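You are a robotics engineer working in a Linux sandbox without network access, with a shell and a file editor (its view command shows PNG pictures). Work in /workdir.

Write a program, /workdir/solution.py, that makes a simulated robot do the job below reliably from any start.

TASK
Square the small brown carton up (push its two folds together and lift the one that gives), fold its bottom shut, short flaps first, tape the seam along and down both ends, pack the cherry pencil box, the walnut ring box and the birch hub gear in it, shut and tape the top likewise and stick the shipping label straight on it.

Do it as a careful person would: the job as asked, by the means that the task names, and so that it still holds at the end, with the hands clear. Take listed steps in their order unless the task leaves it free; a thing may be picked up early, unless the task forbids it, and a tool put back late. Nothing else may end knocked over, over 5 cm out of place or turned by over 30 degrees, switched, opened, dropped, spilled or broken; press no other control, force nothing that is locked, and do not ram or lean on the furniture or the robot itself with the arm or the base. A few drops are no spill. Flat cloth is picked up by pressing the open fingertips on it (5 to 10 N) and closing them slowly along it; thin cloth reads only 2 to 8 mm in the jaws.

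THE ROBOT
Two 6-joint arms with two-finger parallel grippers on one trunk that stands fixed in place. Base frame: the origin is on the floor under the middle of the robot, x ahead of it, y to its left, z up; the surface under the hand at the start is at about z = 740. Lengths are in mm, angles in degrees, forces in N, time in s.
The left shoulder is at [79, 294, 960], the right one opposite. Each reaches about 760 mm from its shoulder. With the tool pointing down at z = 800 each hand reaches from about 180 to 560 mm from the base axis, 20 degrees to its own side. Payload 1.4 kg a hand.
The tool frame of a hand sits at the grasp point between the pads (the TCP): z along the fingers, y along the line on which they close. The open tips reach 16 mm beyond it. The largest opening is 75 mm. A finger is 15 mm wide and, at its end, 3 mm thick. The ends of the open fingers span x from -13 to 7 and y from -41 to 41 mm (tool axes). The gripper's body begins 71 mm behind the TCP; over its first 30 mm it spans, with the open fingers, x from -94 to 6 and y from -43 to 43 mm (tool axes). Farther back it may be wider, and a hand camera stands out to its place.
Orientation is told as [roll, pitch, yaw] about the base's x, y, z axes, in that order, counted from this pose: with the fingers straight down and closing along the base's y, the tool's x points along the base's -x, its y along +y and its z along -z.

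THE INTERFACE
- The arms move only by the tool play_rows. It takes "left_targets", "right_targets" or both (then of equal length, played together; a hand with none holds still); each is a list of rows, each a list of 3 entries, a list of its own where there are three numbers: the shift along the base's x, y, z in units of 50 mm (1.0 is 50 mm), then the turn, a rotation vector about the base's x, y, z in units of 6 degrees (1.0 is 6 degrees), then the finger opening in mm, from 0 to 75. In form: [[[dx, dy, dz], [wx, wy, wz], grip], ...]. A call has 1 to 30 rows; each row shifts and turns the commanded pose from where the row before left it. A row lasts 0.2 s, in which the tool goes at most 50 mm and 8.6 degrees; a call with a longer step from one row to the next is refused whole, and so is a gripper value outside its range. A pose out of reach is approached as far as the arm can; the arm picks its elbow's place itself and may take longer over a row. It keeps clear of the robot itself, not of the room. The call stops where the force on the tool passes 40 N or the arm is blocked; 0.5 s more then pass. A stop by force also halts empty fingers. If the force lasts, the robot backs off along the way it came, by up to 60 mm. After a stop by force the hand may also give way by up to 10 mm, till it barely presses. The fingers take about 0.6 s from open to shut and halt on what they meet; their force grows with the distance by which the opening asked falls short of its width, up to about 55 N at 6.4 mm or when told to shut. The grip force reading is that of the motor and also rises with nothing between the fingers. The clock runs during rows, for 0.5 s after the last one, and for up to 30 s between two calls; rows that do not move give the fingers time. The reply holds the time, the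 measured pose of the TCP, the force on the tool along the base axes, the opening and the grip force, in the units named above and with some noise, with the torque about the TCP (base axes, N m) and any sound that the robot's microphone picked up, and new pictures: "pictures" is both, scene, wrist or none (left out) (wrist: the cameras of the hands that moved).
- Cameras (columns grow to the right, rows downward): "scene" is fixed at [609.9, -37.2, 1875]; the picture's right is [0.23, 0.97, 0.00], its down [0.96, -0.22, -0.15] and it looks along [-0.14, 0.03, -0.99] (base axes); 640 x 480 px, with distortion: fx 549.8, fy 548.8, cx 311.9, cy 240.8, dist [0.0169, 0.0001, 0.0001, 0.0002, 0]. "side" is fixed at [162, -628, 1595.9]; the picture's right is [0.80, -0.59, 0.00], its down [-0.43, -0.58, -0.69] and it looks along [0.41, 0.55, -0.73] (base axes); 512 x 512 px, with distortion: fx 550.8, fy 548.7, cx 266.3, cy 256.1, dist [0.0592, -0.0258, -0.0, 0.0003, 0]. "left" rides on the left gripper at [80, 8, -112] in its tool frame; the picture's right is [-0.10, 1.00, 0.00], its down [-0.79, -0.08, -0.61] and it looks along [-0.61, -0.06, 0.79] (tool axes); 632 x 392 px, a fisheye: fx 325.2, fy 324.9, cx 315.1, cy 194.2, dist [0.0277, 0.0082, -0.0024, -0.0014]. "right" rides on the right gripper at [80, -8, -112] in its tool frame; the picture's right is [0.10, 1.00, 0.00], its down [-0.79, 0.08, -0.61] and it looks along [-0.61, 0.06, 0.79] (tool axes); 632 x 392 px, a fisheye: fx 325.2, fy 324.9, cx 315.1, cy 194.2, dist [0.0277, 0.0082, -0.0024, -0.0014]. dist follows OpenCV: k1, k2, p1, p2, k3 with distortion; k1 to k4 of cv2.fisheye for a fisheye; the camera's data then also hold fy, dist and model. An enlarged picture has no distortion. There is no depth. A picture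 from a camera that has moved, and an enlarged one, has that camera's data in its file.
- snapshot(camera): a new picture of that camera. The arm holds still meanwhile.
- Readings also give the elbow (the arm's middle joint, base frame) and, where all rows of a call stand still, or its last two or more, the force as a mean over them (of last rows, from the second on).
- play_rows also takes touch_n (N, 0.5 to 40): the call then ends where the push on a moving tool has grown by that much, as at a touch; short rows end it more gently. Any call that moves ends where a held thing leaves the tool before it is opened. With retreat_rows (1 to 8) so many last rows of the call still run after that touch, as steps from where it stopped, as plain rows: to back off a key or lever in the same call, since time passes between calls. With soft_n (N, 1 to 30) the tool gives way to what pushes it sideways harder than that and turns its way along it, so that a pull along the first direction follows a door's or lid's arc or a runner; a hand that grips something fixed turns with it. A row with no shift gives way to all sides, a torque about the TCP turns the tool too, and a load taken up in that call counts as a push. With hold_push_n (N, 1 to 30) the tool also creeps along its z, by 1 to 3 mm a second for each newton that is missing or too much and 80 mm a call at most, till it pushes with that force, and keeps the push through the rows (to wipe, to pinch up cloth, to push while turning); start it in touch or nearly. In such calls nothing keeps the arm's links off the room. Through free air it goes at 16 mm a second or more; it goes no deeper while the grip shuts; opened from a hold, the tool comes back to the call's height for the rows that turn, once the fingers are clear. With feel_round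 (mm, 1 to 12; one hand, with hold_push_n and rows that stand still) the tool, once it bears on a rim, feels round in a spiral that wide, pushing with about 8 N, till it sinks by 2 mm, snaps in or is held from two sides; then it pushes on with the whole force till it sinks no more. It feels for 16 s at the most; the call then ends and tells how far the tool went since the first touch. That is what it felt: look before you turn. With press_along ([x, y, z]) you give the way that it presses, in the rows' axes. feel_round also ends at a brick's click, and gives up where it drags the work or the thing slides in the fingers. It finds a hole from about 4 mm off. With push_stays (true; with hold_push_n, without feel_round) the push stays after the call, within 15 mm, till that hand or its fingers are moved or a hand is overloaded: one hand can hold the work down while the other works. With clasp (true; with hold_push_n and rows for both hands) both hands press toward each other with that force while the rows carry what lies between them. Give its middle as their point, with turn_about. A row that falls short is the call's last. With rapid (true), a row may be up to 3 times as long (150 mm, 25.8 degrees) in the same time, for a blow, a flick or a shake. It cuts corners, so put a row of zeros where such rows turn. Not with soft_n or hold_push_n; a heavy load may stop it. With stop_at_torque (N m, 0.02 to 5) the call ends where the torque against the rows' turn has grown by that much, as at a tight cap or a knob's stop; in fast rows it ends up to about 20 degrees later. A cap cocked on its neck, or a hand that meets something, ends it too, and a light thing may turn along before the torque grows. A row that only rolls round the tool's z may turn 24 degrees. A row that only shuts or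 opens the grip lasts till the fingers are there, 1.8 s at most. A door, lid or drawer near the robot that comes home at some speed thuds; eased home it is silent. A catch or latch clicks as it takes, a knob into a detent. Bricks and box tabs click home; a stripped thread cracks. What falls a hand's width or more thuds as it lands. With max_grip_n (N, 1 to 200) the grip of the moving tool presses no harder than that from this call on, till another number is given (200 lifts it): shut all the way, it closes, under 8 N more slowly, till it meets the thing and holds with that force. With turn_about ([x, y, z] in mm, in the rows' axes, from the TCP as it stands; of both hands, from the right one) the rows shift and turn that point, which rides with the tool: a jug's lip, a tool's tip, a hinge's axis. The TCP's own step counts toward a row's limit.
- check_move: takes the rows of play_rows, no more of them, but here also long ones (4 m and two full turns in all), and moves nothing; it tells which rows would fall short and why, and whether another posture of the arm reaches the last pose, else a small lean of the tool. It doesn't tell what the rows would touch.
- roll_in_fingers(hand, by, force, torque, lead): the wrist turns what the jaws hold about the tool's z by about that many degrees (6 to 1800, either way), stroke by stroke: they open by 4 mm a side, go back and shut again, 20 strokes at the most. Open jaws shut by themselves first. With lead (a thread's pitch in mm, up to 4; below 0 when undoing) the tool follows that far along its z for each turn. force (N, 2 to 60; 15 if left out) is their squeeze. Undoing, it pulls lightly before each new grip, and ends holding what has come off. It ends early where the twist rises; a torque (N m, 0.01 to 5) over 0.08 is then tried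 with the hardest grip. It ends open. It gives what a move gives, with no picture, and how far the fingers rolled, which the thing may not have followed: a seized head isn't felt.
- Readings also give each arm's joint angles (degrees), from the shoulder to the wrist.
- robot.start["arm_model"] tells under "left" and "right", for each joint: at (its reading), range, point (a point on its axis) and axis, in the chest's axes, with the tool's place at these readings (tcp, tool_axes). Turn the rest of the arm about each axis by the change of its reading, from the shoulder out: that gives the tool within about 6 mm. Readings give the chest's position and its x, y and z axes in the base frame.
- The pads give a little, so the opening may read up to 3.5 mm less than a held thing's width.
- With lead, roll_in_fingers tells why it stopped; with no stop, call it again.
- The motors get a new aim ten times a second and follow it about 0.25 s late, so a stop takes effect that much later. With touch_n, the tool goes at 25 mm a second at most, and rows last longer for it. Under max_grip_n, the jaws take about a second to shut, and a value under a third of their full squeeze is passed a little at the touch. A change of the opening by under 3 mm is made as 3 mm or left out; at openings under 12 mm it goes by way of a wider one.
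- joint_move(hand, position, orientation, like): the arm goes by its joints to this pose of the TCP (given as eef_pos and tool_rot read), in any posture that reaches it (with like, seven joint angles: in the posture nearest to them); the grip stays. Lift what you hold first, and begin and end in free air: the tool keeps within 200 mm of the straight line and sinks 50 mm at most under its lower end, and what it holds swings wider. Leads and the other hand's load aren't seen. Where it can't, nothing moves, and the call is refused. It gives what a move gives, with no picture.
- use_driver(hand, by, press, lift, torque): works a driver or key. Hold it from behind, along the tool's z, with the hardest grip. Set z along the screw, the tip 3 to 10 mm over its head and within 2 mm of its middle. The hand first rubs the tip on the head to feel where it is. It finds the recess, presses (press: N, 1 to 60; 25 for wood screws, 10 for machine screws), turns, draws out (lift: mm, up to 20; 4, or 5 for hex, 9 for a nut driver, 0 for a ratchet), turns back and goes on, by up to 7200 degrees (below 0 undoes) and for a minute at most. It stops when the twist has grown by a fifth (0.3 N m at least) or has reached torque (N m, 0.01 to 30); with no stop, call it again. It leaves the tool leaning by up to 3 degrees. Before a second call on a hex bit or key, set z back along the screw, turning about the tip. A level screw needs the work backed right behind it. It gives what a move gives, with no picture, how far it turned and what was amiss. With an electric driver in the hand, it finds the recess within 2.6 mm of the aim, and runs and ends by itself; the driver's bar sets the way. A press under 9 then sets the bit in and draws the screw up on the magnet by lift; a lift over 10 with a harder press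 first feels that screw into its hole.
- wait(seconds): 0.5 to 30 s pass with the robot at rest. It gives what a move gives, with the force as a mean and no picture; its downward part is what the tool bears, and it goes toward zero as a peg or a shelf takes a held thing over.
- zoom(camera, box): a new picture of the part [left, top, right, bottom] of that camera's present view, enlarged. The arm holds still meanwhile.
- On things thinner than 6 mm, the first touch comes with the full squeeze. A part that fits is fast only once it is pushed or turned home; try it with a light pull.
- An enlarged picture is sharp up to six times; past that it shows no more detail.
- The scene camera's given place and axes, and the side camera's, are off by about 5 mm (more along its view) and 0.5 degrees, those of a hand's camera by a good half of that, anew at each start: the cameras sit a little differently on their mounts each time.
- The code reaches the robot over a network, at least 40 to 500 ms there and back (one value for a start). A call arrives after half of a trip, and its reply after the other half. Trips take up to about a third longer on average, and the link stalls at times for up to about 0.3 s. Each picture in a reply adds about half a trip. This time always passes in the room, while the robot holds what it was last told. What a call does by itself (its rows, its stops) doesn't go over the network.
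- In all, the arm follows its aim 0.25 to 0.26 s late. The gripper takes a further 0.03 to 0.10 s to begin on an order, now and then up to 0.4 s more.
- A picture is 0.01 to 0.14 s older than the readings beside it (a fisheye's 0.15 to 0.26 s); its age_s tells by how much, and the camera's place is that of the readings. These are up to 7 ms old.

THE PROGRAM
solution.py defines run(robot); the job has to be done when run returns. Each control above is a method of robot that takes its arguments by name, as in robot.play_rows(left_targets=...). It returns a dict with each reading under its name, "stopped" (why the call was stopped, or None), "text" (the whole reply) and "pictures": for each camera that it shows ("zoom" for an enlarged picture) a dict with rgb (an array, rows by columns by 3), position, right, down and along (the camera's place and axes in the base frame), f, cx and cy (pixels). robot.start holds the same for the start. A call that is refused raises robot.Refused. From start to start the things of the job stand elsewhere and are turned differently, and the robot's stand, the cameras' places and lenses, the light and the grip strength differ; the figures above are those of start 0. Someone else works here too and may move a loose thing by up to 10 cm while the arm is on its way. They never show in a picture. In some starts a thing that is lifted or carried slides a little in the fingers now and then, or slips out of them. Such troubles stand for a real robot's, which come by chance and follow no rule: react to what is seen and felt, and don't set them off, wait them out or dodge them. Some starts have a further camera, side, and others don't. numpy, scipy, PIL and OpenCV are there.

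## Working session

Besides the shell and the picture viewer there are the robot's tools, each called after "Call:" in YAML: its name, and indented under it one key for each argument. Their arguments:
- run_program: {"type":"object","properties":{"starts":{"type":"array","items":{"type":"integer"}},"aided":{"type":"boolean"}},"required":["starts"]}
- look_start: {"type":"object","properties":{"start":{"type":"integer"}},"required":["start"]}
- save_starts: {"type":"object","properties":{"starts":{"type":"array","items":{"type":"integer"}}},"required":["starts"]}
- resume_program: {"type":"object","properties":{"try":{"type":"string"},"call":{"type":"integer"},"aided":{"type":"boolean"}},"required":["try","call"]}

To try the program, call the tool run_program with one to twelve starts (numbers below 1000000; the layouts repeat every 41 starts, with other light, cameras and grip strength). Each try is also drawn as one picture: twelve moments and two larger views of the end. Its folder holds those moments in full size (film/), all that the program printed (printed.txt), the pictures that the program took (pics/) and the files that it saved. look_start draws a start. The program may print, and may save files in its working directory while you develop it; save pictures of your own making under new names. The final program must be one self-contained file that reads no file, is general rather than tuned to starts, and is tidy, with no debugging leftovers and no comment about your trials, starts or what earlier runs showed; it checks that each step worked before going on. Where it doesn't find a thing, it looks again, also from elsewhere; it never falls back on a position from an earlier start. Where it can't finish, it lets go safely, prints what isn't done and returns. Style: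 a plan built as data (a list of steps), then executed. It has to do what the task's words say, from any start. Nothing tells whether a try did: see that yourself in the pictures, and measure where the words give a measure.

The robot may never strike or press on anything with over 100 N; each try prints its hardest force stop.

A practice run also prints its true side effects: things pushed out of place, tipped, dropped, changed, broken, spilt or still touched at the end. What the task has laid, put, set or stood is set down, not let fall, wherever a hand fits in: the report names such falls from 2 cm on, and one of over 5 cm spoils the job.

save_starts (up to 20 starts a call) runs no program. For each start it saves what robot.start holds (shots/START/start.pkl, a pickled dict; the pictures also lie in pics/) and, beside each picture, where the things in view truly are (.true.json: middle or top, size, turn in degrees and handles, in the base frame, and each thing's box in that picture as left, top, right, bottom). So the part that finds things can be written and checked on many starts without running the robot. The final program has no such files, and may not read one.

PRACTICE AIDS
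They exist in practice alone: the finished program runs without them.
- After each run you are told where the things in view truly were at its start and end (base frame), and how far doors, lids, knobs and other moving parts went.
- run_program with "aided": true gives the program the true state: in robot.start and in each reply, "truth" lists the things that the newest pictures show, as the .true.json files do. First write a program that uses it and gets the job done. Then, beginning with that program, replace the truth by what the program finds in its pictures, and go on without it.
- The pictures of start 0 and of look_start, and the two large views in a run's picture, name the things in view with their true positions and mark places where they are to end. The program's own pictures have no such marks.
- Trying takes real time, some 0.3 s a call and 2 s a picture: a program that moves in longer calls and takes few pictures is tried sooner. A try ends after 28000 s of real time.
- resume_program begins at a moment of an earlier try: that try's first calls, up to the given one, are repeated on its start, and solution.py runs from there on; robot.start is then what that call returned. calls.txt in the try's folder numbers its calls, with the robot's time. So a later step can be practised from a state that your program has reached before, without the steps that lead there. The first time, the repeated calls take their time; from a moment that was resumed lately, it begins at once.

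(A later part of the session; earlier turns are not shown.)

```bash
cd /workdir; cat src/b_rig.py; cat dev/e.py; cat dev/harness.py
```

```text
# ----------------------------------------------------------------------------- motion

STICTION = vec(0.33, 0.4, 0.15, 1.05, 1.0, 0.78)    # degrees by which an unloaded joint trails its command
DRAG = vec(0.1, 0.13, 0.18, 0.35, 0.2, 0.2)         # and so many more for each N m on it
SAG = vec(0, 0, -0.27, 0, 0, 0)
STIFFNESS = vec(80, 80, 80, 10, 10, 10)             # N m per radian
FLEX = vec(0.1, 0.03, 0.06, 0.35, 0.2, 0.2)         # degrees per N m that the motors do not read
LEAD, WIND = 64, 31.5                               # a command more mm ahead of a free hand, or degrees of any, counts as blocked
RATES = vec(1.6, 1.3, 1.0, 0.9, 0.9, 0.6)           # how much of the tool's speed each joint takes up


class Fault(Exception):
    """A step did not work out."""


class At:
    """A waypoint: the arm's working point at p, tool axes R, the opening, and the force and moment to exert."""

    def __init__(self, p=None, R=None, grip=None, push=None, twist=(0, 0, 0)):
        self.p, self.R, self.grip = p, R, grip
        self.push = push if push is None or len(push) == 6 else np.r_[push, twist]

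    def after(self, last):
        return At(*(old if new is None else new for new, old in
                    zip((self.p, self.R, self.grip, self.push), (last.p, last.R, last.grip, last.push))))

    def toward(self, end, t):
        return At(self.p + t * (end.p - self.p), turn(t * turn_of(end.R @ self.R.T)) @ self.R,
                  end.grip, self.push + t * (end.push - self.push))


class Arm:
    """One arm: what it reads, where it truly is, and the command that gets its soft joints to a waypoint.

    Its error holds joint offsets, passing joint offsets, a shift of its foot, a shift of its hand
    and a turn of its camera; the pictures tell what they are."""

    DOUBT = np.r_[0.6, 0.7, 0.7, 2.8, 1.8, 1.8, [0.12] * 3, [0.25] * 3, [3] * 6, [0.25] * 3]

    def __init__(self, name, reply):
        self.name, self.point, self.load, self.cargo = name, TIP, None, None
        self.error = np.zeros(21)
        self.read(reply)
        self.grip = min(75.0, self.width)
        self.resync()

    def doubt(self):
        """The error's covariance before any picture: joint offsets hardly show at a hand that points down."""
        tcp, _, origins, axes = forward(self.name, inverse(self.name, vec(400, 280 * SIDE[self.name], 800), DOWN))
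        root = np.diag(self.DOUBT)
        root[12:15, :6] = -0.85 * np.radians(np.cross(axes, tcp - origins)).T * self.DOUBT[:6]
        return root @ root.T

    def read(self, reply):
        R = Rotation.from_euler('xyz', reply[self.name + '_tool_rot'], degrees=True).as_matrix() @ DOWN
        self.reading = np.array(reply[self.name + '_eef_pos'], float), R
        self.width = reply[self.name + '_width']
        self.force = np.array(reply[self.name + '_contact_force'], float)

    def resync(self):
        """After a stop the command is where the arm stopped; since then it has sagged under its load."""
        q = inverse(self.name, *self.reading)
        own, exerted = self.torques(q, np.zeros(6))
        sag, friction = np.degrees(exerted / STIFFNESS), STICTION + DRAG * np.abs(own - exerted)
        self.lag, self.trim, self.give = np.clip(-sag, -friction, friction), np.zeros(6), FLEX * (own - exerted)
        self.sent = forward(self.name, q + sag + self.lag)[:2] if self.load else self.reading
        self.q, self.push = self.angles(), np.zeros(6)

    def angles(self, error=None):
        error = self.error if error is None else error
        return inverse(self.name, *self.reading) + error[:6] + error[6:12] + self.give

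    def pose(self, q=None, error=None):
        """The true TCP and tool axes, as the arm stands or at other joint angles."""
        error = self.error if error is None else error
        tcp, R = forward(self.name, self.angles(error) if q is None else q)[:2]
        return tcp + error[12:15] + R @ error[15:18], R

    def at(self, q, push=(0, 0, 0)):
        tcp, R = self.pose(q)
        return At(tcp + R @ self.point, R, self.grip, push)

    @property
    def now(self):
        return self.at(self.angles(), self.push)

    @property
    def goal(self):
        return self.at(self.q, self.push)

    def joints(self, at):
        return inverse(self.name, at.p - at.R @ (self.point + self.error[15:18]) - self.error[12:15], at.R)

    def leeway(self, at):
        return leeway(self.joints(at) - self.error[:6])

    def balls(self):
        balls = arm_balls(self.name, self.q, self.grip)
        return balls if self.cargo is None else np.vstack([balls, placed(self.cargo, *self.pose(self.q))])

    def torques(self, q, push):
        """What the arm's own weight puts on each joint, and what each exerts for the load and the push."""
        tcp, R, origins, axes = forward(self.name, q)

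        def moment(force, p):
            return np.cross(axes, p - origins) @ force / 1000

        own = moment(-8 * Z, tcp + R @ vec(-35, 0, -105))
        own += sum(moment(-weight * Z, origins[k]) * (np.arange(6) < k) for k, weight in ((2, 12), (3, 7), (4, 4)))
        exerted = moment(push[:3], tcp + R @ self.point) + axes @ push[3:]
        if self.load:
            exerted += moment(self.load[0] * Z, tcp + R @ self.load[1])
        return own, exerted

    def command(self, at):
        """The pose to command so that the arm arrives at this waypoint and exerts its push."""
        q = self.joints(at)
        own, exerted = self.torques(q, at.push)
        exerted /= max(1, norm(np.degrees(exerted / STIFFNESS) @ forward(self.name, q)[3]) / (WIND - 2))
        friction = STICTION + DRAG * np.abs(own - exerted)
        self.lag, self.give = np.clip(self.lag + 8 * (q - self.q), -friction, friction), FLEX * (own - exerted)
        self.q, self.grip, self.push = q, at.grip, at.push
        q = q - self.error[:6] - self.error[6:12] - self.give
        leads = SAG + np.degrees(exerted / STIFFNESS) + np.linspace(1, 0, 6)[:, None] * (self.lag + self.trim)
        tcp, R = forward(self.name, np.clip(q + leads, LIMITS[:, 0], LIMITS[:, 1]))[:2]
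        k = np.argmin(np.maximum(norm(tcp - forward(self.name, q)[0]), LEAD)) if norm(at.push[:3]) < 11 else 0
        return tcp[k], R[k]

    def believe(self, error):
        self.q = self.q + (error - self.error)[:12].reshape(2, 6).sum(0)
        self.error = error


class Rig:
    """Both arms and the cameras."""

    def __init__(self, robot):
        self.robot, self.reply, self.rested, self.heard = robot, robot.start, True, set()
        self.arms = {hand: Arm(hand, robot.start) for hand in HANDS}
        self.left, self.right = self.arms[LEFT], self.arms[RIGHT]

    def call(self, control, **arguments):
        try:
            self.reply = getattr(self.robot, control)(**arguments)
        except self.robot.Refused as refusal:
            raise Fault(f'{control} was refused: {refusal}')
        for arm in self.arms.values():
            if arm.name + '_eef_pos' in self.reply:
                arm.read(self.reply)
        self.heard.update(re.findall(r'\w+', ' '.join(re.findall('heard:(.*)', self.reply['text']))))
        return self.reply

    def rest(self):
        """Lets the arms creep to a stop."""
        if not self.rested:
            self.call('wait', seconds=0.7)
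        self.rested = True

    def resync(self):
        """A stop leaves both commands only roughly known, so each arm is given its own outright."""
        for arm in self.arms.values():
            arm.resync()
        for hand, arm in self.arms.items():
            with contextlib.suppress(Fault):
                self.call('joint_move', hand=hand, position=arm.sent[0].tolist(), like=self.reply[hand + '_joint angles'],
                          orientation=Rotation.from_matrix(arm.sent[1] @ DOWN).as_euler('xyz', degrees=True).tolist())
                arm.q = arm.angles()

    def move(self, speed=30, spin=6, rows=1, **legs):
        """Straight moves through waypoints, given by hand name; two hands keep step leg by leg."""
        legs = {hand: leg if isinstance(leg, list) else [leg] for hand, leg in legs.items()}
        last = {hand: self.arms[hand].goal for hand in legs}
        paths = {hand: [] for hand in legs}
        for k in range(max(map(len, legs.values()))):
            ends = {hand: (leg[k] if k < len(leg) else At()).after(last[hand]) for hand, leg in legs.items()}
            n = int(np.ceil(max(max(rows, norm(ends[hand].p - last[hand].p) / speed,
                                    norm(turn_of(ends[hand].R @ last[hand].R.T)) / spin) for hand in legs)))
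            for hand in legs:
                paths[hand] += [last[hand].toward(ends[hand], (i + 1) / n) for i in range(n)]
            last = ends
        self.play(paths)

    def commands(self, paths):
        """The poses to command, row by row, beginning with the present ones."""
        poses = {hand: [self.arms[hand].sent] for hand in paths}
        for hand in paths:
            self.arms[hand].q = self.arms[hand].angles()
        for points in zip(*paths.values()):
            steps = {hand: (poses[hand][-1], self.arms[hand].command(at)) for hand, at in zip(paths, points)}
            n = int(max(max(norm(b[0] - a[0]) / 49, norm(turn_of(b[1] @ a[1].T)) / 8.5) for a, b in steps.values())) + 1
            for hand, (a, b) in steps.items():
                poses[hand] += [(*between(a, b, (k + 1) / n), float(self.arms[hand].grip)) for k in range(n)]
        return poses

    def play(self, paths, retry=True):
        """Plays one waypoint a row. A move that is cut short is a fault, unless it was merely blocked at its very end."""
        for hand, path in paths.items():
            if min(map(self.arms[hand].leeway, path)) < -3:
                raise Fault(f'the {hand} arm cannot reach there')
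        poses, self.rested = self.commands(paths), False
        goals = {hand: arm.goal for hand, arm in self.arms.items()}
        for k in range(0, len(next(iter(poses.values()))) - 1, 30):
            part = {hand: rows[k:k + 31] for hand, rows in poses.items()}
            reply = self.call('play_rows', pictures='none', **{
                hand + '_targets': [[((b[0] - a[0]) / 50).tolist(), (turn_of(b[1] @ a[1].T) / 6).tolist(), b[2]]
                                    for a, b in zip(rows, rows[1:])] for hand, rows in part.items()})
            if reply['stopped']:
                self.resync()
                if retry and 'blocked' in reply['stopped'] and all(norm(self.arms[hand].now.p - goals[hand].p) < 35 for hand in paths):
                    gentler = {hand: At(push=at.push * min(1, 14 / (norm(at.push[:3]) + 1e-6))).after(at) for hand, at in goals.items()}
                    return self.play({hand: [self.arms[hand].goal.toward(at, t) for t in (0.5, 1, 1)] for hand, at in gentler.items()}, False)
                raise Fault(f"the move was cut short: {reply['stopped']}")
            short = re.search(r'(left|right) hand out of reach.*?row (\d+).*?short by ([\d.]+) mm and ([\d.]+)', reply['text'])
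            for hand, rows in part.items():
                a, b = rows[int(short[2]) - 1:][:2] if short else rows[-2:]
                missing = max(float(short[3]) / (norm(b[0] - a[0]) + 1), float(short[4]) / 9) if short and short[1] == hand else 0
                self.arms[hand].sent = between(a, b, max(1 - missing, 0))
            if short:
                for hand in paths:
                    self.arms[hand].q = self.arms[hand].angles()
                raise Fault(f'the {short[1]} arm cannot reach there')

    def settle(self, *hands, within=2.0):
        """Works off what friction and sag have left of the last move, for hands that touch nothing."""
        for _ in range(3):
            self.rest()
            off = [self.arms[hand] for hand in hands if norm(self.arms[hand].now.p - self.arms[hand].goal.p) > within]
            for arm in off:
                short = arm.q - arm.angles()
                arm.trim = np.clip(arm.trim + np.where(short * arm.lag > 0, short, 0), -3, 3)
            if off:
                self.move(**{arm.name: At() for arm in off})

    def glide(self, spin=8, **corners):
        """Moves by the joints, through the given joint angles."""
        paths = {}
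        for hand, (qs, grip) in corners.items():
            arm = self.arms[hand]
            paths[hand] = [At(grip=grip).after(arm.at(q)) for q in joint_path([arm.q, *qs], spin)]
        n = max(map(len, paths.values()))
        self.play({hand: path + path[-1:] * (n - len(path)) for hand, path in paths.items()})

    def gap(self, hand, q, opening, blocks):
        """How far the arm, and what it carries, is from everything else at these joint angles."""
        arm = self.arms[hand]
        balls = arm_balls(hand, q, opening)
        if arm.cargo is not None:
            balls = np.concatenate([balls, placed(arm.cargo, *forward(hand, q)[:2])], -2)
        joints = forward(hand, q)[2]
        ahead = ((joints[..., 4, :] - joints[..., 0, :]) * unit(joints[..., 1, :] - joints[..., 0, :])).sum(-1)
        gaps = [(balls[..., 2] - balls[..., 3]).min(-1) - TABLE, gap_to_trunk(balls), ahead - 60,
                gap_between(balls, self.arms[OTHER[hand]].balls())] + [block.gap(balls) for block in blocks]
        return np.min(gaps, 0)

    def route(self, hand, end, opening, blocks, margin=30):
        """Joint angles to pass through, so as to reach the end with room to spare."""
        start = self.arms[hand].q
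        ends = self.gap(hand, np.array([start, end]), opening, blocks)
        random = np.random.default_rng(0)
        routes = [[start, end]]
        for wide in np.linspace(0.15, 1, 400):
            hub = (start + end) / 2 + wide * (random.normal(size=6) * (25, 20, 25, 30, 25, 30) + (-10, -25, -20, 15, 0, 0))
            a, b = random.uniform(0.4, 1, 2)
            vias = [q + t * (hub - (start + end) / 2) + t * random.uniform() * ((start + end) / 2 - q)
                    for q, t in ((start, a), (end, b))]
            routes.append([start, *np.clip(vias, LIMITS[:, 0] + 8, LIMITS[:, 1] - 8), end])
        best, spare = None, -np.inf
        for route in sorted(routes, key=lambda r: np.abs(np.diff(r, axis=0) * RATES).max(1).sum()):
            q = joint_path(route, 5)
            need = np.minimum(margin, np.minimum(ends[0] + 0.5 * np.abs((q - start) * RATES).max(1),
                                                 ends[1] + 0.5 * np.abs((q - end) * RATES).max(1)) - 3)
            left = (self.gap(hand, q, opening, blocks) - need).min()
            if left > spare:
                best, spare = route[1:], left
            if left >= 0:
                break
        if spare < -margin / 2:
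            raise Fault(f'the {hand} arm finds no free way')
        return best

    def travel(self, hand, to, blocks=(), spin=8):
        """Through free air to a waypoint, or to joint angles."""
        arm = self.arms[hand]
        end, grip = (arm.joints(to), arm.grip if to.grip is None else to.grip) if isinstance(to, At) else (to, arm.grip)
        self.eyes.forget(hand)
        arm.trim = np.zeros(6)
        self.glide(spin, **{hand: (self.route(hand, end, max(grip, arm.grip), blocks), grip)})


def between(a, b, t):
    return a[0] + t * (b[0] - a[0]), turn(t * turn_of(b[1] @ a[1].T)) @ a[1]


def joint_path(corners, step):
    return np.vstack([np.linspace(a, b, int(np.abs((b - a) * RATES).max() / step) + 2)[1:]
                      for a, b in zip(corners, corners[1:])])
def exp(robot):
    j = drive(robot)
    if j.step == len(PLAN): inspect(j)
# ---- dev harness
import pickle, json, traceback, sys
np.set_printoptions(precision=1, suppress=True, linewidth=220, formatter={"float_kind": lambda v: f"{v:.1f}".replace(".0", "")})
_log = open('log.txt', 'a') if __name__ == '<run_path>' else None
_print = print
def print(*a): _print(*a, file=_log, flush=True)
def dproject(c, P):
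    d = P - c['position']; return np.stack([c['cx'] + c['f'] * (d @ c['right']) / (d @ c['along']), c['cy'] + c['f'] * (d @ c['down']) / (d @ c['along'])], -1)
THINGS = {t.name: t for t in (*ITEMS, LABEL, GUN, PLACARD, FLAT_CARTON)}
def _enc(o):
    if isinstance(o, Thing): return '@' + o.name
    if type(o).__module__ in ('<run_path>', '__main__', __name__) and hasattr(o, '__dict__') and not callable(o): return ('__obj__', type(o).__name__, _enc(o.__dict__))
    if isinstance(o, dict): return {_enc(k): _enc(v) for k, v in o.items()}
    if isinstance(o, list): return [_enc(v) for v in o]
    return o
def _dec(o):
    if isinstance(o, str) and o[:1] == '@': return THINGS[o[1:]]
    if isinstance(o, tuple) and len(o) == 3 and isinstance(o[0], str) and o[0] == '__obj__':
        x = object.__new__(globals()[o[1]]); x.__dict__.update(_dec(o[2])); return x
    if isinstance(o, dict): return {_dec(k): _dec(v) for k, v in o.items()}
    if isinstance(o, list): return [_dec(v) for v in o]
    return o
def load_states(run):
    import os
    if os.path.exists(f'/workdir/runs/{run}/states.pkl'): return pickle.load(open(f'/workdir/runs/{run}/states.pkl', 'rb'))
    st = {}
    with open(f'/workdir/runs/{run}/states.log', 'rb') as f:
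        while f.peek(1): st.update(pickle.load(f))
    return st
class DevRig(Rig):
    def __init__(s, robot, resume=None):
        if resume: robot.start['pictures'] = load_states(resume[0]).get(-2) or pickle.load(open(f'/workdir/shots/{resume[0].split("start")[1]}/start.pkl', 'rb'))['pictures']
        for h in HANDS:
            for k, v in (('_tool_rot', [0, 0, 0]), ('_eef_pos', [400, 300 * SIDE[h], 900]), ('_width', 0), ('_contact_force', [0, 0, 0])): robot.start.setdefault(h + k, v)
        Rig.__init__(s, robot); s.n = 0; s.mem = {}; s.states = {}; s.written = set()
        if resume:
            st = load_states(resume[0]); s.states = {k: v for k, v in st.items() if k <= resume[1]}
            d = _dec(pickle.loads(st[resume[1]])); s.arms, s.mem, s.n = d['arms'], d['mem'], resume[1]; s.left, s.right = s.arms[LEFT], s.arms[RIGHT]; s.dcams = st[-1]; s.eyes.scene_error, s.eyes.doubt = d['eyes']; [a.__dict__.setdefault('trim', np.zeros(6)) for a in s.arms.values()]
        else: s.states[-2] = {'scene': robot.start['pictures']['scene']}; s.dcams = s.states[-1] = {k: {**robot.start['pictures'][k], 'rgb': robot.start['pictures'][k]['rgb'].shape} for k in ('scene', 'side') if k in robot.start['pictures']}
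    def keep(s):
        if hasattr(s, 'job'): s.mem['job'] = {k: v for k, v in s.job.__dict__.items() if k not in ('rig', 'eyes', 'arms', 'move', 'left', 'right')}
        s.states[s.n] = pickle.dumps(_enc(dict(arms=s.arms, mem=s.mem, eyes=(s.eyes.scene_error, s.eyes.doubt))))
        with open('states.log', 'ab') as f: pickle.dump({k: v for k, v in s.states.items() if k == s.n or k not in s.written}, f); s.written = set(s.states)
    def call(s, control, **a):
        r = Rig.call(s, control, **a); s.n += 1
        if control == 'play_rows':
            x = [l for l in r['text'].splitlines() if not l.startswith(('clock', 'left_', 'right_', 'chest')) and 'joints allow' not in l and 'stops so far' not in l and 'picture' not in l]
            if x or r['stopped']: print(f'   [{s.n}] >>', str(x)[:170])
        s.keep(); return r
    def show(s, tag='', hands=HANDS):
        if not getattr(s, 'verbose', False): return
        t = f"[{s.n}] {tag} t={s.reply.get('clock')}"
        for h in hands:
            a = s.arms[h]; t += f"\n    {h[0]} p={a.now.p} e={a.now.p-a.goal.p} er={turn_of(a.now.R@a.goal.R.T)} F={a.force} w={a.width} q={np.round(a.q).astype(int)}"
        print(t); s.keep()
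    def dsave(s, name, p):
        cv2.imwrite(f'v{s.n:03d}_{name}.png', p['rgb'][:, :, ::-1])
        pickle.dump(dict(cam={k: v for k, v in p.items() if k != 'rgb'}, truth=s.reply.get('truth'), arms=_enc(s.arms)), open(f'v{s.n:03d}_{name}.pkl', 'wb'))
    def dlook(s, cam, P, size, name):
        if cam in HANDS: s.dsave(name, s.call('snapshot', camera=cam)['pictures'][cam]); return
        if cam not in s.dcams: cam = 'scene'
        c = s.dcams[cam]; u = dproject(c, np.asarray(P, float)); h, w = c['rgb'][:2]
        k = size / 2 * c['f'] / norm(P - np.array(c['position'])); kx = k * w / h
        s.dsave(name, s.call('zoom', camera=cam, box=[int(b) for b in (max(0, u[0] - kx), max(0, u[1] - k), min(w, u[0] + kx), min(h, u[1] + k))])['pictures']['zoom'])
    def oracle(s, **paths):
        import re
        rows = {}
        for h, path in paths.items():
            a = copy.copy(s.arms[h]); last = a.sent; rows[h + '_targets'] = []
            for at in path:
                p, R = a.command(At(grip=0, push=STILL).after(a.goal).after(a.goal) if at is None else at.after(a.goal)); rows[h + '_targets'].append([((p - last[0]) / 50).tolist(), (turn_of(R @ last[1].T) / 6).tolist(), float(a.grip)]); last = p, R
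        if 'DRY' in globals(): return ''
        t = s.robot.check_move(**rows)['text']; m = re.findall(r'(\w)\w+ hand would fall short: row (\d+).*?: (.*?); short by ([\d.]+)', t)
        return ' '.join(f'{h}{k}{"A" if "other arm" in w else "B" if "body" in w else "J"}' for h, k, w, d in m) or ('ok' if 'every row' in t else t[:60])
    def truth(s):
        t = s.reply.get('truth') or []
        if isinstance(t, dict): t = t['things']
        return {x['name'].replace('small brown carton ', ''): x for x in t}
    def carton(s):
        T = s.truth(); o = ''
        if 'small brown carton' in T:
            x = T['small brown carton']; o += f"C {x['centre']} yaw {x['yaw']} tilt {x['tilt']} "
        o += ' '.join(f"{''.join(w[0] for w in k.split())}={x['now']:.0f}" for k, x in sorted(T.items(), key=lambda kv: kv[0].split()[1:]+kv[0].split()[:1]) if 'now' in x)
        print('   ', o)
    def seen(s):
        if 'DRY' in globals(): return
        s.call('snapshot', camera='scene'); s.carton()
    def gunlog(s, view, model, n, shown, on):
        print(f'[{s.n}] gun in hand', n, shown, on, [(x['tilt'], x['yaw']) for k, x in s.truth().items() if 'tape gun' in k])
        im = np.ascontiguousarray(view.rgb[:, :, ::-1].astype(np.uint8)); cv2.imwrite(f'g{s.n:03d}_raw.png', im)
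        for p in outline(view, model(n))[2]: cv2.circle(im, tuple(int(round(c * 8)) for c in p), 9, (0, 255, 0), -1, cv2.LINE_AA, 3)
        cv2.imwrite(f'g{s.n:03d}.png', im); pickle.dump(_enc(dict(view=dict(view.__dict__, rgb=view.rgb.astype(np.uint8), images={}), arms=s.arms)), open(f'g{s.n:03d}.pkl', 'wb'))
    def ringlog(s, view, px, hand):
        im = np.ascontiguousarray(view.rgb[:, :, ::-1].astype(np.uint8)); cv2.imwrite(f'r{s.n:03d}_raw.png', im)
        for p, ok in zip(px[1], view.shows(px[1])): cv2.circle(im, tuple(int(round(c * 8)) for c in np.clip(p, -999, 999)), 12, (0, 255, 0) if ok else (0, 0, 255), -1, cv2.LINE_AA, 3)
        cv2.imwrite(f'r{s.n:03d}.png', im); pickle.dump(_enc(dict(view=dict(view.__dict__, rgb=view.rgb.astype(np.uint8), images={}), px=px, hand=hand)), open(f'r{s.n:03d}.pkl', 'wb'))
    def sketch(s, views, blocks, name, others=()):
        for k, v in enumerate(views):
            v = s.eyes.updated(v); im = np.ascontiguousarray(v.rgb[:, :, ::-1].astype(np.uint8))
            for p in outline(v, blocks)[2]: cv2.circle(im, tuple(int(round(c * 8)) for c in p), 9, (0, 255, 0), -1, cv2.LINE_AA, 3)
            cv2.imwrite(f'v{s.n:03d}_{name}{k}.png', im)
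class DevJob(Job):
    def __init__(s, robot, resume=None):
        rig = DevRig(robot, resume); Job.__init__(s, rig); s.sk = True
        s.__dict__.update(rig.mem.get('job', {})); rig.job = s
    def fit_box(s, views, **spread):
        if 'DRY' in globals(): return True
        pickle.dump(_enc(dict(views=[dict(v.__dict__, rgb=v.rgb.astype(np.uint8), images={}) for v in views], box=s.box, spread=spread, arms=s.arms, eyes=(s.eyes.scene_error, s.eyes.doubt), truth=s.rig.truth())), open(f'f{s.rig.n:03d}.pkl', 'wb'))
        b0 = s.box; e0 = {h: a.now.p for h, a in s.arms.items()}; ok = Job.fit_box(s, views, **spread); z, cov, cnt = s.eyes.last
        T = s.rig.truth(); x = T.get('small brown carton'); t = ''
        if x:
            f = s.box.crease(NEAR)[0] - 50.5 * s.box.up
            if s.box.stance == UPRIGHT: f = s.box.crease(FAR)[0] - 50.5 * Z
            t = f"err {f - x['centre']} {wrap(s.box.yaw - x['yaw'], 180):.1f}"
        print(f"[{s.rig.n}] fit {ok} {s.box.numbers} d={(s.box.numbers - b0.numbers)[:4]} cnt={cnt.tolist()} |s|={norm(z[len(spread) + 3:]):.1f} {t}"); s.rig.carton()
        if s.sk: s.rig.sketch(views, s.box.plates(), 'fit')
        s.rig.keep(); return ok
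    def hung(job, n):
        job.rig.call('snapshot', camera='scene'); T = job.rig.truth(); c = T.get('small brown carton'); l, r = job.left.now.p, job.right.now.p
        t = ''
        if c:
            w = heading(c['yaw'] % 180 - 90); d = np.array(c['centre']) - (l + r) / 2; d = vec(d @ w, d[2])
            n_ = min((vec(s * sin(c['tilt']), cos(c['tilt'])) for s in (1, -1)), key=lambda m: abs(abs(d @ m) - 77) + abs(abs(d @ vec(m[1], -m[0])) - 40) / 2)
            t = f"d={d} tilt {c['tilt']} across {abs(d @ n_) - 77:.0f} from bottom {53.5 + abs(d @ vec(n_[1], -n_[0])):.0f} flaps {T.get('left top flap', {}).get('now')} {T.get('right top flap', {}).get('now')}"
        print(f'[{job.rig.n}]', n, t, f'span {norm(l - r):.0f} z {l[2]:.0f} {r[2]:.0f} F', job.left.force, job.right.force); job.rig.keep()
    def where(job, n): job.rig.rest(); box=job.box; A=np.c_[box.u,box.w,Z]; print(f'[{job.rig.n}]',n,(job.right.now.p-box.at())@A,'er',turn_of(job.right.now.R@job.right.goal.R.T)@A,'F',job.right.force@A); job.rig.keep()
    def see(job, n, al=90, up=-10): job.where(n); job.rig.dlook('side', job.box.at(al,0,up), 260, n)
    def fit_thing(s, views, thing, *a):
        if 'DRY' in globals(): return True
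        pickle.dump(_enc(dict(views=[dict(v.__dict__, rgb=v.rgb.astype(np.uint8), images={}) for v in views], place=s.places[thing], thing=thing.name, arms=s.arms, eyes=(s.eyes.scene_error, s.eyes.doubt), truth=s.rig.truth())), open(f't{s.rig.n:03d}.pkl', 'wb'))
        p0 = s.places[thing]; ok = Job.fit_thing(s, views, thing, *a); z, cov, cnt = s.eyes.last; p = s.places[thing]
        t = [f"true {x['centre']} {x['yaw']}" for k, x in s.rig.truth().items() if thing.name in k and 'feeder' not in k]
        print(f"[{s.rig.n}] {thing.name} {ok} {p} d={p - p0} cnt={cnt.tolist()} |s|={norm(z[3:]):.1f}", *t)
        if s.sk: s.rig.sketch(views, thing.model(p), 'fit')
        s.rig.keep(); return ok
if 'DRY' in globals(): Eyes.look = lambda s, *a, **k: None; Rig.rest = lambda s: None; tape_is_up = lambda *a: 0; gun_in_fingers = lambda job, guess, spread: guess + (0, 0, 0, globals().get('SLIP', 0) * (spread[3] > 1))
def run(robot):
    try: exp(robot)
    except Exception: print(traceback.format_exc()[-1200:])
def drive(robot, resume=None, first=None, last=None, verbose=True):
    j = DevJob(robot, resume); j.rig.verbose = verbose; j.sk = False
    if first is None: first = getattr(j, 'step', 0)
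    for k, step in list(enumerate(PLAN))[first:last]:
        j.step = k; j.rig.keep(); print(f'== [{j.rig.n}] {k} {step.text} t={j.rig.reply.get("clock")}')
        if not carry_out(j, step): print('== GAVE UP'); break
    else: j.step = k + 1; j.rig.keep(); print(f'== [{j.rig.n}] END t={j.rig.reply.get("clock")}')
    return j
def which(robot, *cands):
    import re
    t = robot.start.get('clock')
    if t is None: t = float(re.search(r'clock:? *([\d.]+)', robot.start['text']).group(1))
    def at(c): return float([l for l in open(f'/workdir/runs/{c[0]}/calls.txt') if l.split()[0] == str(c[1])][0].split()[1])
    return min(cands, key=lambda c: abs(at(c) - t))
def step_of(text, k=0): return [i for i, s in enumerate(PLAN) if text in s.text][k]
def inspect(j):
    for hand in HANDS:
        try:
            box = j.box; target = box.at(-SIDE[hand] * 113, 0, -45); rnd, n = np.random.default_rng(0), 20000
            rise, off = rnd.uniform(20, 60, (n, 1)), rnd.uniform(-50, 50, n)
            sight = cos(rise) * heading(box.yaw + 180 * (hand == RIGHT) + off) - sin(rise) * Z
            R = aim(sight, rnd.normal(size=(n, 3))) @ turn(24 * Y)
            q = inverse(hand, target - rnd.uniform(220, 330, (n, 1)) * sight - R @ vec(80, 8 * SIDE[hand], -112), R)
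            cost = np.abs((q - j.arms[hand].q) * RATES).max(1) / 4 + rise[:, 0] + np.abs(off) / 2 + np.where(leeway(q) < 8, np.inf, 0)
            best = np.argsort(cost)[:min(600, np.isfinite(cost).sum())]; free = best[j.rig.gap(hand, q[best], 75, j.blocks()) > 40]
            j.go(**{hand: q[free[0]]}); j.rig.rest(); j.rig.dlook(hand, 0, 0, 'inspect' + hand); j.park(hand)
        except Exception as e: print('inspect', hand, repr(e))
```

```bash
cd /workdir; grep -n -i "could not\|not clear" runs/102_start62/log.txt runs/102_start65/log.txt runs/102_start75/log.txt runs/102_start49/log.txt; cat dev/l2.sh; grep -n "def shift_box" -A48 src/g_flaps.py
```

```text
runs/102_start62/log.txt:239:Could not pack the pencil box: the left arm cannot reach there.
runs/102_start62/log.txt:240:The left hand is not clear: the left arm cannot reach there.
runs/102_start62/log.txt:246:Could not pack the pencil box: the pencil box is not to be seen.
runs/102_start65/log.txt:226:Could not pack the pencil box: the left arm cannot reach there.
runs/102_start75/log.txt:356:Could not take the label off the feeder: the move was cut short: stopped in row 2 (right hand): the force on the tool passed its limit at 40 N (the readings are from after the stop); the commanded pose is now the measured one.
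#!/bin/bash
cd /workdir; r=$(ls runs | sort | tail -1); bash dev/lg.sh ${1:-$r} ${2:-0} ${3:-9999} ${4:-150} | sed 's/er=\[[^]]*\]//; s/q=\[.*//; s/\b[a-z]*f=-*0 //g'
41:def shift_box(job, place):
42-    take_short_flap(job, RIGHT, place)
43-    job.let_go(RIGHT)
44-    job.find_box(RIGHT, free=[RIGHT], shear=3, right=5)
45-
46-
47-def bring_to_shutting(job):
48-    if job.box[RIGHT] < 35 and off_its_spot(job):
49-        shift_box(job, (*job.spot, WORK_YAW))
50-
51-
52-def crease_short_flap(job, flap):
53-    """Breaks a short flap's stiff crease by bending it in the fingers."""
54-    take_short_flap(job, flap, (*job.spot, WORK_YAW))
55-    job.move(8, 4, right=[pinching_short_flap(job.box, flap, a, force) for a, force in ((8, 2), (20, 4), (36, 4), (51, 4))])
56-    job.rig.seen()
57-    job.move(8, 6, right=[pinching_short_flap(job.box, flap, a, force) for a, force in ((40, 2.5), (28, 1), (22, 0))])
58-    job.let_go(RIGHT)
59-    job.box = job.box.but(**{flap: 24})
60-
61-
62-def on_flap(box, flap, angle, radius, R, force=0, along=0):
63-    """The shut fingertips on the outside of a flap that is folded by this angle."""
64-    hinge, crease, inward = box.crease(flap)
65-    way, outside = sin(angle) * inward + cos(angle) * Z, sin(angle) * Z - cos(angle) * inward
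66-    thick = BOARD / 2 + np.abs(outside @ R) @ vec(7.5, 3, 0)
67-    return At(hinge + along * crease + radius * way + thick * outside, R, 0, -force * outside)
68-
69-
70-def on_short_flap(box, hand, angle, force=0, radius=None):
71-    inward = box.crease(hand)[2]
72-    if hand == LEFT:
73-        lean, tilt = np.interp(angle, (0, 60, 90, 120, 150), (25, 35, 35, 28, 15)), np.interp(angle, (0, 45, 120), (20, 12, 4))
74-        along, camera = 0, -inward
75-    else:
76-        lean, tilt = np.interp(angle, (0, 60, 90), (12, 20, 28)), np.interp(angle, (0, 45, 90), (35, 28, 27))
77-        along, camera = np.interp(angle, (45, 90), (0, 10)), -inward - tan(np.interp(angle, (0, 90), (38, 60))) * box.w
78-    return on_flap(box, hand, angle, radius or np.interp(angle, (30, 90), (68, 59 + 3 * SIDE[hand])),
79-                   aim(tan(lean) * inward + tan(tilt) * box.w - Z, camera), force, along)
80-
81-
82-def fold_short_flaps(job):
83-    """Pushes both short flaps in; the left is bent so far that it stays, the right hand keeps the right one down."""
84-    def pushing(angle, force=0, radius=None):
85-        return {hand: on_short_flap(job.box, hand, min(angle, end), force, radius)
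86-                for hand, end in ((LEFT, 180), (RIGHT, 92))}
87-
88-    if job.box[FAR] > 18:
89-        return
```

```bash
cd /workdir; sed -n 195,275p runs/102_start62/log.txt | sed 's/er=\[[^]]*\]//' | cut -c1-220; echo; sed -n 205,240p runs/102_start65/log.txt | sed 's/er=\[[^]]*\]//' | cut -c1-220
```

```text
    C [517.0, 23.0, 792.0] yaw -90.0 tilt 90 bbf=90 lbf=90 rbf=90 btf=1 ftf=1 ltf=2 rtf=1 bw=92 lw=88 rw=88
   tape left 24.420536 17.51906
   tape right 24.405577 17.392757
== [437] 15 pack the hub gear t=None
[441] hub gear True [523.2 424.3 31] d=[3.2 4.3 1] cnt=[[22, 21], [35, 33]] |s|=1.1 true [527.0, 424.0, 754.0] 1.0
[447] hub gear True [523.7 423.7 30.3] d=[0.6 -0.6 -0.8] cnt=[[25, 25], [63, 63]] |s|=1.3 true [527.0, 424.0, 754.0] 1.0
[452] grip t=837.0
    l p=[528.9 427 743.9] e=[1.7 1.3 -1.1]  F=[3.3 1 -0.5] w=54.0 q=[-13  42 106  -2 100  14]
[457] fit True [438.7 17.8 -89.6 92.1 1.4 2 1.3 1.3] d=[-0.2 -0 -0.2 0.2] cnt=[[213, 136], [39, 37]] |s|=1.3 err [-1.8 -2 1.5] 0.4
    C [517.0, 23.0, 792.0] yaw -90.0 tilt 90 bbf=90 fbf=90 rbf=90 btf=1 ftf=1 ltf=2 rtf=1 bw=92 lw=88 rw=88
[464] in 110 t=859.5
    l p=[467.1 -57.1 867.1] e=[-0.1 1.9 -1.7]  F=[-0.4 -0.3 1.4] w=54.0 q=[ 38  39  80  28  71 -50]
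    C [517.0, 23.0, 792.0] yaw -90.0 tilt 90 bbf=90 fbf=90 lbf=90 rbf=90 btf=1 ftf=1 ltf=2 rtf=1 bw=92 rw=88
[469] in 55 t=866.5
    l p=[468.2 -57.9 814] e=[1 1.1 0.2]  F=[0.2 0.7 2] w=54.0 q=[ 38  43  86  18  71 -50]
    C [517.0, 22.0, 792.0] yaw -89.0 tilt 90 bbf=90 fbf=90 lbf=90 rbf=90 btf=1 ftf=1 rtf=-2 bw=92 lw=88 rw=88
[471] down t=869.7
    l p=[466.2 -60.2 758.3] e=[-1.1 -1.2 -1.4]  F=[0.4 0.2 2.3] w=54.0 q=[ 38  49  89   9  71 -50]
    C [517.0, 16.0, 792.0] yaw -89.0 tilt 90 bbf=90 fbf=90 lbf=90 rbf=90 btf=1 ftf=1 rtf=-1 bw=92 lw=88 rw=88
    C [518.0, 15.0, 792.0] yaw -89.0 tilt 90 bbf=90 fbf=90 rbf=90 btf=1 ftf=1 ltf=1 rtf=-1 bw=92 lw=88 rw=88
== [478] 16 pack the ring box t=None
[482] ring box True [420.2 423.6 -0.1] d=[0.2 3.6 -0.1] cnt=[[50, 50], [60, 52]] |s|=1.4 true [423.0, 423.0, 760.0] -90.0
[490] ring box True [420.6 422.5 0.6] d=[0.5 -1.1 0.7] cnt=[[44, 40], [78, 78]] |s|=1.3 true [423.0, 423.0, 760.0] -90.0
[493] grip t=906.8
    l p=[440.9 422.3 757.7] e=[-1.7 -0.4 -1.2]  F=[-5.5 -0.8 0.3] w=51.0 q=[-19  37 105  23  85 -17]
[498] fit True [439.3 8.2 -89.1 90.4 2.2 2.3 2 1.1] d=[0.6 -9.6 0.6 -1.6] cnt=[[208, 127], [65, 56]] |s|=1.0 err [-2.2 -4.9 1.5] -0.1
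    C [518.0, 15.0, 792.0] yaw -89.0 tilt 90 bbf=90 fbf=90 rbf=90 btf=1 ftf=1 ltf=1 rtf=-1 bw=92 lw=88 rw=88
[503] in 110 t=925.8
    l p=[467 -28.1 883.1] e=[-2.9 2.1 0.3]  F=[3.2 -1.6 0.6] w=51.0 q=[ 41  44  64  50  89 -50]
    C [518.0, 15.0, 792.0] yaw -89.0 tilt 90 bbf=90 fbf=90 rbf=90 btf=1 ftf=1 ltf=1 rtf=-1 bw=92 lw=88 rw=88
[510] in 55 t=935.4
    l p=[472.1 -30.6 826.8] e=[2.1 -0.4 -1.1]  F=[0.7 -0.3 0.9] w=51.0 q=[ 41  47  72  39  89 -50]
    C [517.0, 15.0, 792.0] yaw -89.0 tilt 90 bbf=90 fbf=90 lbf=90 rbf=90 btf=1 ftf=1 ltf=1 rtf=-2 bw=92 rw=88
[512] down t=938.7
    l p=[468.6 -37.1 775.3] e=[-1.4 -6.9 1.4]  F=[-0.1 -0.2 6.5] w=51.0 q=[ 41  51  77  30  89 -50]
    C [522.0, 1.0, 792.0] yaw -90.0 tilt 90 bbf=90 fbf=90 lbf=90 rbf=90 btf=1 ftf=1 rtf=-1 bw=92 lw=88 rw=88
    C [522.0, 1.0, 792.0] yaw -90.0 tilt 90 bbf=90 fbf=90 rbf=90 btf=1 ftf=1 ltf=1 rtf=-1 bw=92 lw=88 rw=88
== [519] 17 pack the pencil box t=None
[523] pencil box True [420.4 320.4 -1.1] d=[0.4 0.4 -1.1] cnt=[[57, 57], [56, 56]] |s|=1.4 true [423.0, 320.0, 757.0] -1.0
[529] pencil box True [420.4 319.3 -2] d=[0 -1.1 -0.9] cnt=[[49, 49], [63, 63]] |s|=1.3 true [423.0, 320.0, 757.0] -1.0
[534] grip t=976.8
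    l p=[466.2 317.7 755.4] e=[-0.2 -0 -1.7]  F=[1.3 0.5 -0.4] w=47.5 q=[ -4  29 128 -11  87  -5]
[539] fit True [443.1 -4.9 -90.4 90.3 2 2.6 1.7 1.3] d=[3.8 -13.1 -1.3 -0.1] cnt=[[200, 123], [11, 7]] |s|=0.4 err [-2.4 -6 1.5] -0.4
    C [522.0, 1.0, 792.0] yaw -90.0 tilt 90 bbf=90 fbf=90 lbf=90 rbf=90 btf=1 ftf=1 ltf=1 rtf=-1 bw=92 rw=88
Could not pack the pencil box: the left arm cannot reach there.
The left hand is not clear: the left arm cannot reach there.
[579] pencil box False [291.5 78.1 36] d=[0 0 0] cnt=[[2, 0], [14, 5]] |s|=0.1 true [287.0, 338.0, 1055.0] 11.0
[580] pencil box False [285.2 78.1 36] d=[0 0 0] cnt=[[2, 0], [12, 0]] |s|=0.0 true [287.0, 338.0, 1055.0] 11.0
[597] pencil box False [537.2 443.5 78] d=[0 0 0] cnt=[[24, 0], [3, 3]] |s|=0.0 true [287.0, 339.0, 1055.0] 11.0
[598] pencil box False [203.3 475 120] d=[0 0 0] cnt=[[0, 0], [8, 8]] |s|=0.1 true [287.0, 339.0, 1055.0] 11.0
[599] pencil box False [285.2 78.1 36] d=[0 0 0] cnt=[[2, 0], [12, 1]] |s|=0.0 true [287.0, 339.0, 1054.0] 11.0
Could not pack the pencil box: the pencil box is not to be seen.
[650] pencil box True [336.2 484.1 12.9] d=[0.5 2.8 0.9] cnt=[[12, 12], [34, 33]] |s|=0.0 true [284.0, 338.0, 1052.0] 11.0
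[651] fit True [443.2 -5.1 -90.3 90.2 1 2.9 1.4 1] d=[0.1 -0.3 0 -0.1] cnt=[[278, 183]] |s|=0.4 err [-2.3 -6.3 1.5] -0.3
    C [522.0, 1.0, 792.0] yaw -90.0 tilt 90 lbf=90 rbf=90 btf=1 ftf=1 ltf=1 rtf=-1 bw=92 lw=88 rw=88
[655] fit True [442.8 -8.6 -90.4 87.8 0.9 5.6 1.1 0.7] d=[-0.4 -3.5 -0 -2.4] cnt=[[148, 98], [108, 78]] |s|=1.1 err [-2.8 -13.1 1.5] -0.4
    C [522.0, 1.0, 792.0] yaw -90.0 tilt 90 bbf=90 fbf=90 rbf=90 btf=1 ftf=1 ltf=1 rtf=-1 bw=92 lw=88 rw=88
[661] pinch t=1210.5
    r p=[447.1 -113.5 887] e=[-1.2 2.2 -0.8]  F=[-1.3 -1.3 1.1] w=2.5 q=[ 34  19 107  22 116  27]
    C [508.0, 18.0, 792.0] yaw -91.0 tilt 90 bbf=90 fbf=90 lbf=90 rbf=90 btf=1 ftf=1 ltf=1 rtf=1 bw=92 rw=88
[669] fit True [429.5 15.8 -91 92.4 0.8 0.1 1.8 0.7] d=[14.5 0.8 -6 4.6] cnt=[[154, 122], [125, 122]] |s|=2.1 err [-2 -0.3 1.5] 0.0
    C [508.0, 18.0, 792.0] yaw -91.0 tilt 90 bbf=90 fbf=90 rbf=90 btf=1 ftf=1 ltf=1 rtf=1 bw=92 lw=88 rw=88
   [671] >> ['heard: thud']
[674] pencil box True [282 339.5 11] d=[-54.1 -144.7 -1.9] cnt=[[82, 82], [52, 52]] |s|=1.5 true [285.0, 338.0, 757.0] 11.0
[678] pencil box True [282.1 339.4 11.1] d=[0.1 -0 0.1] cnt=[[69, 69], [51, 51]] |s|=0.8 true [285.0, 338.0, 757.0] 11.0
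[682] pencil box True [282 339.4 11.1] d=[-0.2 -0 0] cnt=[[58, 58], [56, 56]] |s|=0.6 true [285.0, 338.0, 757.0] 11.0
[685] grip t=1251.2
    l p=[322.1 348.3 752] e=[0.9 1.1 -1]  F=[4.5 0.9 0.3] w=47.5 q=[-11  27 124  29  90   0]
[696] pencil box True [418.5 323.2 1.5] d=[-1.5 3.2 1.5] cnt=[[56, 56], [55, 55]] |s|=0.7 true [421.0, 322.0, 757.0] 1.0
[702] pencil box True [418.8 322.9 1.2] d=[0.3 -0.3 -0.2] cnt=[[44, 44], [64, 64]] |s|=0.8 true [421.0, 322.0, 757.0] 1.0
[707] grip t=1289.5
    l p=[466.3 324.7 755.9] e=[1.5 0.8 -1.1]  F=[1.8 0.6 0.1] w=47.2 q=[ -4  28 128 -12  88  -3]
[712] fit True [429.6 16 -91.1 92.2 1.4 0.5 1.8 1.1] d=[0.1 0.2 -0.1 -0.2] cnt=[[190, 135], [13, 11]] |s|=0.6 err [-1.9 -0.6 1.5] -0.1
    C [508.0, 18.0, 792.0] yaw -91.0 tilt 90 bbf=90 fbf=90 rbf=90 btf=1 ftf=1 ltf=1 rtf=1 bw=92 lw=88 rw=88
[717] in 110 t=1308.4
    l p=[398.3 -52.8 880.7] e=[-1.9 2.6 1.5]  F=[0.9 -1 1.5] w=47.2 q=[ 37  46  64  57  56 -46]
    C [508.0, 18.0, 792.0] yaw -91.0 tilt 90 bbf=90 fbf=90 lbf=90 rbf=90 btf=1 ftf=1 ltf=1 rtf=1 bw=92 rw=88
[725] in 55 t=1319.2
    l p=[399 -53.3 821.8] e=[-1.2 2.2 -2.4]  F=[0.3 0.1 1.2] w=47.2 q=[ 37  48  72  46  56 -46]
    C [508.0, 18.0, 792.0] yaw -91.0 tilt 90 bbf=90 fbf=90 lbf=90 rbf=90 btf=1 ftf=1 ltf=1 rtf=1 bw=92 rw=88
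[727] down t=1322.5

[427] ring box True [491.1 299.9 0.2] d=[-0.6 -1.9 0.3] cnt=[[60, 54], [56, 46]] |s|=1.5 true [493.0, 299.0, 760.0] 91.0
[435] ring box True [491.4 299 1.5] d=[0.2 -0.9 1.3] cnt=[[60, 47], [78, 75]] |s|=1.3 true [493.0, 299.0, 760.0] 91.0
[443] grip t=790.4
    l p=[514.5 300.2 760.7] e=[1.2 0.6 1.8]  F=[-5.5 -0.5 1.9] w=51.0 q=[ 0 49 83 32 90  1]
[448] fit True [434.6 1.9 -86.5 90.4 1 0.6 1.4 0] d=[1 -12.2 1.3 0.3] cnt=[[142, 106], [66, 55]] |s|=1.5 err [-1.1 -2.9 1.5] 0.5
    C [512.0, 10.0, 792.0] yaw -87.0 tilt 90 bbf=90 fbf=90 rbf=90 btf=1 ftf=-0 ltf=1 rtf=-1 bw=92 lw=88 rw=88
[456] in 110 t=813.3
    l p=[463.5 -33.5 883] e=[-3.3 1.7 0.1]  F=[6.7 -5.5 0.7] w=51.0 q=[ 42  49  56  53  90 -47]
    C [512.0, 10.0, 792.0] yaw -87.0 tilt 90 bbf=90 fbf=90 rbf=90 btf=1 ftf=-0 ltf=1 rtf=-1 bw=92 lw=88 rw=88
[461] in 55 t=820.1
    l p=[464 -32.4 827.6] e=[-2.9 2.9 -0.2]  F=[0.3 -0.3 1.6] w=51.0 q=[ 42  51  65  42  90 -47]
    C [512.0, 10.0, 792.0] yaw -86.0 tilt 90 bbf=90 fbf=90 lbf=90 rbf=90 btf=1 ftf=-0 ltf=1 rtf=-2 bw=92 rw=88
[463] down t=823.2
    l p=[463.3 -33.3 771.6] e=[-3.6 1.9 -2.2]  F=[1.2 -0.1 3.8] w=51.0 q=[ 42  55  70  32  90 -47]
    C [518.0, -3.0, 792.0] yaw -87.0 tilt 90 bbf=90 fbf=90 lbf=90 rbf=90 btf=1 ftf=-0 rtf=-1 bw=92 lw=88 rw=88
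    C [518.0, -3.0, 792.0] yaw -87.0 tilt 90 bbf=90 fbf=90 rbf=90 btf=1 ftf=-0 ltf=1 rtf=-1 bw=92 lw=88 rw=88
== [470] 17 pack the pencil box t=None
[474] pencil box True [300.4 348.3 4.1] d=[-0.5 -0.8 -0.2] cnt=[[56, 56], [55, 55]] |s|=1.4 true [303.0, 347.0, 757.0] 4.0
[480] pencil box True [300.8 348.2 3.9] d=[0.3 -0.1 -0.2] cnt=[[37, 33], [64, 64]] |s|=1.1 true [303.0, 347.0, 757.0] 4.0
[485] grip t=861.6
    l p=[346.2 351.3 755.4] e=[-0.5 0.1 -1.6]  F=[1.8 0.1 -0.2] w=47.3 q=[-12  15 153 -23  86  -6]
Could not pack the pencil box: the left arm cannot reach there.
[503] fit True [440.2 -8.5 -87.2 91.5 1 -0.8 1.3 0.1] d=[5.6 -10.4 -0.7 1.1] cnt=[[260, 217]] |s|=1.0 err [-1.5 0.1 1.5] -0.2
    C [518.0, -3.0, 792.0] yaw -87.0 tilt 90 rbf=90 btf=1 ftf=-0 ltf=1 rtf=-1 bw=92 lw=88 rw=88
[507] fit True [439.9 -7.5 -87.3 92.6 1.6 5.3 1.2 0] d=[-0.3 1.1 -0.1 1] cnt=[[186, 159], [107, 90]] |s|=1.6 err [-1.9 2.5 1.5] -0.3
    C [518.0, -3.0, 792.0] yaw -87.0 tilt 90 bbf=90 fbf=90 rbf=90 btf=1 ftf=-0 ltf=1 rtf=-1 bw=92 lw=88 rw=88
[511] pinch t=906.2
    r p=[449.5 -114 885.7] e=[-1.3 -0.2 -2.1]  F=[-4.6 -1.7 0] w=2.6 q=[ 33  15 112  18 111  19]
    C [500.0, 21.0, 792.0] yaw -86.0 tilt 90 bbf=90 fbf=90 lbf=90 rbf=90 btf=1 ftf=-0 ltf=1 rtf=1 bw=92 rw=88
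[519] fit True [421.1 14.5 -85.6 92.7 1.6 -0.3 1.8 -0.2] d=[6.1 -0.5 -0.6 0.1] cnt=[[175, 151], [128, 107]] |s|=1.2 err [-2 2.9 1.5] 0.4
    C [499.0, 21.0, 792.0] yaw -86.0 tilt 90 bbf=90 fbf=90 rbf=90 btf=1 ftf=-0 ltf=1 rtf=1 bw=92 lw=88 rw=88
[524] pencil box True [303.4 349.6 4.8] d=[2.6 1.5 0.9] cnt=[[54, 54], [57, 57]] |s|=1.3 true [306.0, 348.0, 757.0] 5.0
[530] pencil box True [303.8 349.3 4.6] d=[0.4 -0.3 -0.2] cnt=[[36, 32], [64, 64]] |s|=1.0 true [306.0, 348.0, 757.0] 5.0
[537] grip t=946.9
    l p=[348.7 352.6 756.2] e=[-1 -0.4 -0.8]  F=[2.6 -0.6 -0.1] w=47.2 q=[-12  16 152 -23  86  -6]
[542] fit True [421.2 14.4 -85.7 92.2 2.2 0.6 2.1 -0.4] d=[0.1 -0.2 -0.1 -0.5] cnt=[[165, 125], [10, 10]] |s|=0.8 err [-1.8 1.9 1.5] 0.3
```

```bash
cd /workdir; sed -n 1,46p src/g_flaps.py; cat dev/st.py; cat dev/k.py
```

```text
# ----------------------------------------------------------------------------- the flaps

def pinching_short_flap(box, flap, angle=0, force=0):
    """The right hand's hold on either short flap."""
    hinge, crease, inward = box.crease(flap)
    along = cos(angle) * Z + sin(angle) * inward
    lean = np.interp(box.yaw, (-100, WORK_YAW), (35, 26 - 2.5 * SIDE[flap])) + 6 * (box.stance == UPRIGHT)
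    return At(hinge + 6 * crease + 48 * along, aim(tan(lean) * crease - along, -crease), None,
              -force * Z, force / 4 * (0.28 - 0.19 * sin(angle)) * np.cross(Z, inward))


def pinch(job, hand, pose, opening=50, **spread):
    """Takes a flap between the fingers; pose gives the grasp for the carton as it is found."""
    job.approach(lambda box: {hand: backed(pose(box), 65, opening)}, **spread)
    job.move(15, **{hand: backed(pose(job.box), 50)})
    job.rig.settle(hand, within=5)
    job.move(15, **{hand: pose(job.box)})
    job.move(rows=4, **{hand: At(grip=0)})
    job.rig.show('pinch', [hand])
    if job.arms[hand].width < 1.2:
        job.move(20, **{hand: [At(grip=30), backed(pose(job.box), 65)]})
        raise Fault('the fingers missed the flap')


def take_short_flap(job, flap, place):
    """Pinches a short flap and carries the carton by it to this place."""
    job.park(LEFT)
    pinch(job, RIGHT, lambda box: pinching_short_flap(box, flap, box[flap]), shear=3, right=5)
    start, job.box = job.box, job.box.but(**dict(zip(NUMBERS, place)))
    lift = (start.stance == ON_FLAPS) * 6
    job.move(10, 3, right=[raised(pinching_short_flap(box, flap, -lift), 2 * lift + 1) for box in (start, job.box)])
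    job.rig.seen()
    job.move(6, 3, right=pinching_short_flap(job.box, flap))


def off_its_spot(job):
    return (np.abs(job.box.numbers[:3] - (*job.spot, WORK_YAW - 2)) > (20, 22, 7)).any()


def shift_box(job, place):
    take_short_flap(job, RIGHT, place)
    job.let_go(RIGHT)
    job.find_box(RIGHT, free=[RIGHT], shear=3, right=5)


# load a logged state offline: job = state(run, call)
exec(open('/workdir/dev/k.py').read())
_h=open('/workdir/dev/harness.py').read(); exec(_h[_h.index('THINGS ='):_h.index('class DevRig')])
class FR: Refused=RuntimeError
def state(run,n):
    st=load_states(run); n=max(k for k in st if k<=n); d=_dec(pickle.loads(st[n])); FR.start=pickle.load(open(f'/workdir/shots/0/start.pkl','rb'))
    r=Rig(FR); r.arms=d['arms']; r.left,r.right=r.arms[LEFT],r.arms[RIGHT]; j=Job(r); j.__dict__.update(d['mem'].get('job',{})); return j
exec(open('/workdir/dev/core.py').read())
def J(h,at): return inverse(h,at.p-at.R@TIP,at.R)
def rep(h,path,grip=0):
    q=np.array([J(h,a) for a in path]); m=np.minimum(q-LIMITS[:,0],LIMITS[:,1]-q).min(0); B=arm_balls(h,q,grip)
    return f"{m.min():4.0f}(J{m.argmin()+1}) t{gap_to_trunk(B).min():4.0f}"
def lee(h,path): return leeway(np.array([J(h,a) for a in path])).min()
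def B0(x=420,y=15,yaw=-70,shear=90,st=ON_FLAPS,f=(0,0,0,0)): return Box((x,y,yaw,shear,*f),st)
```

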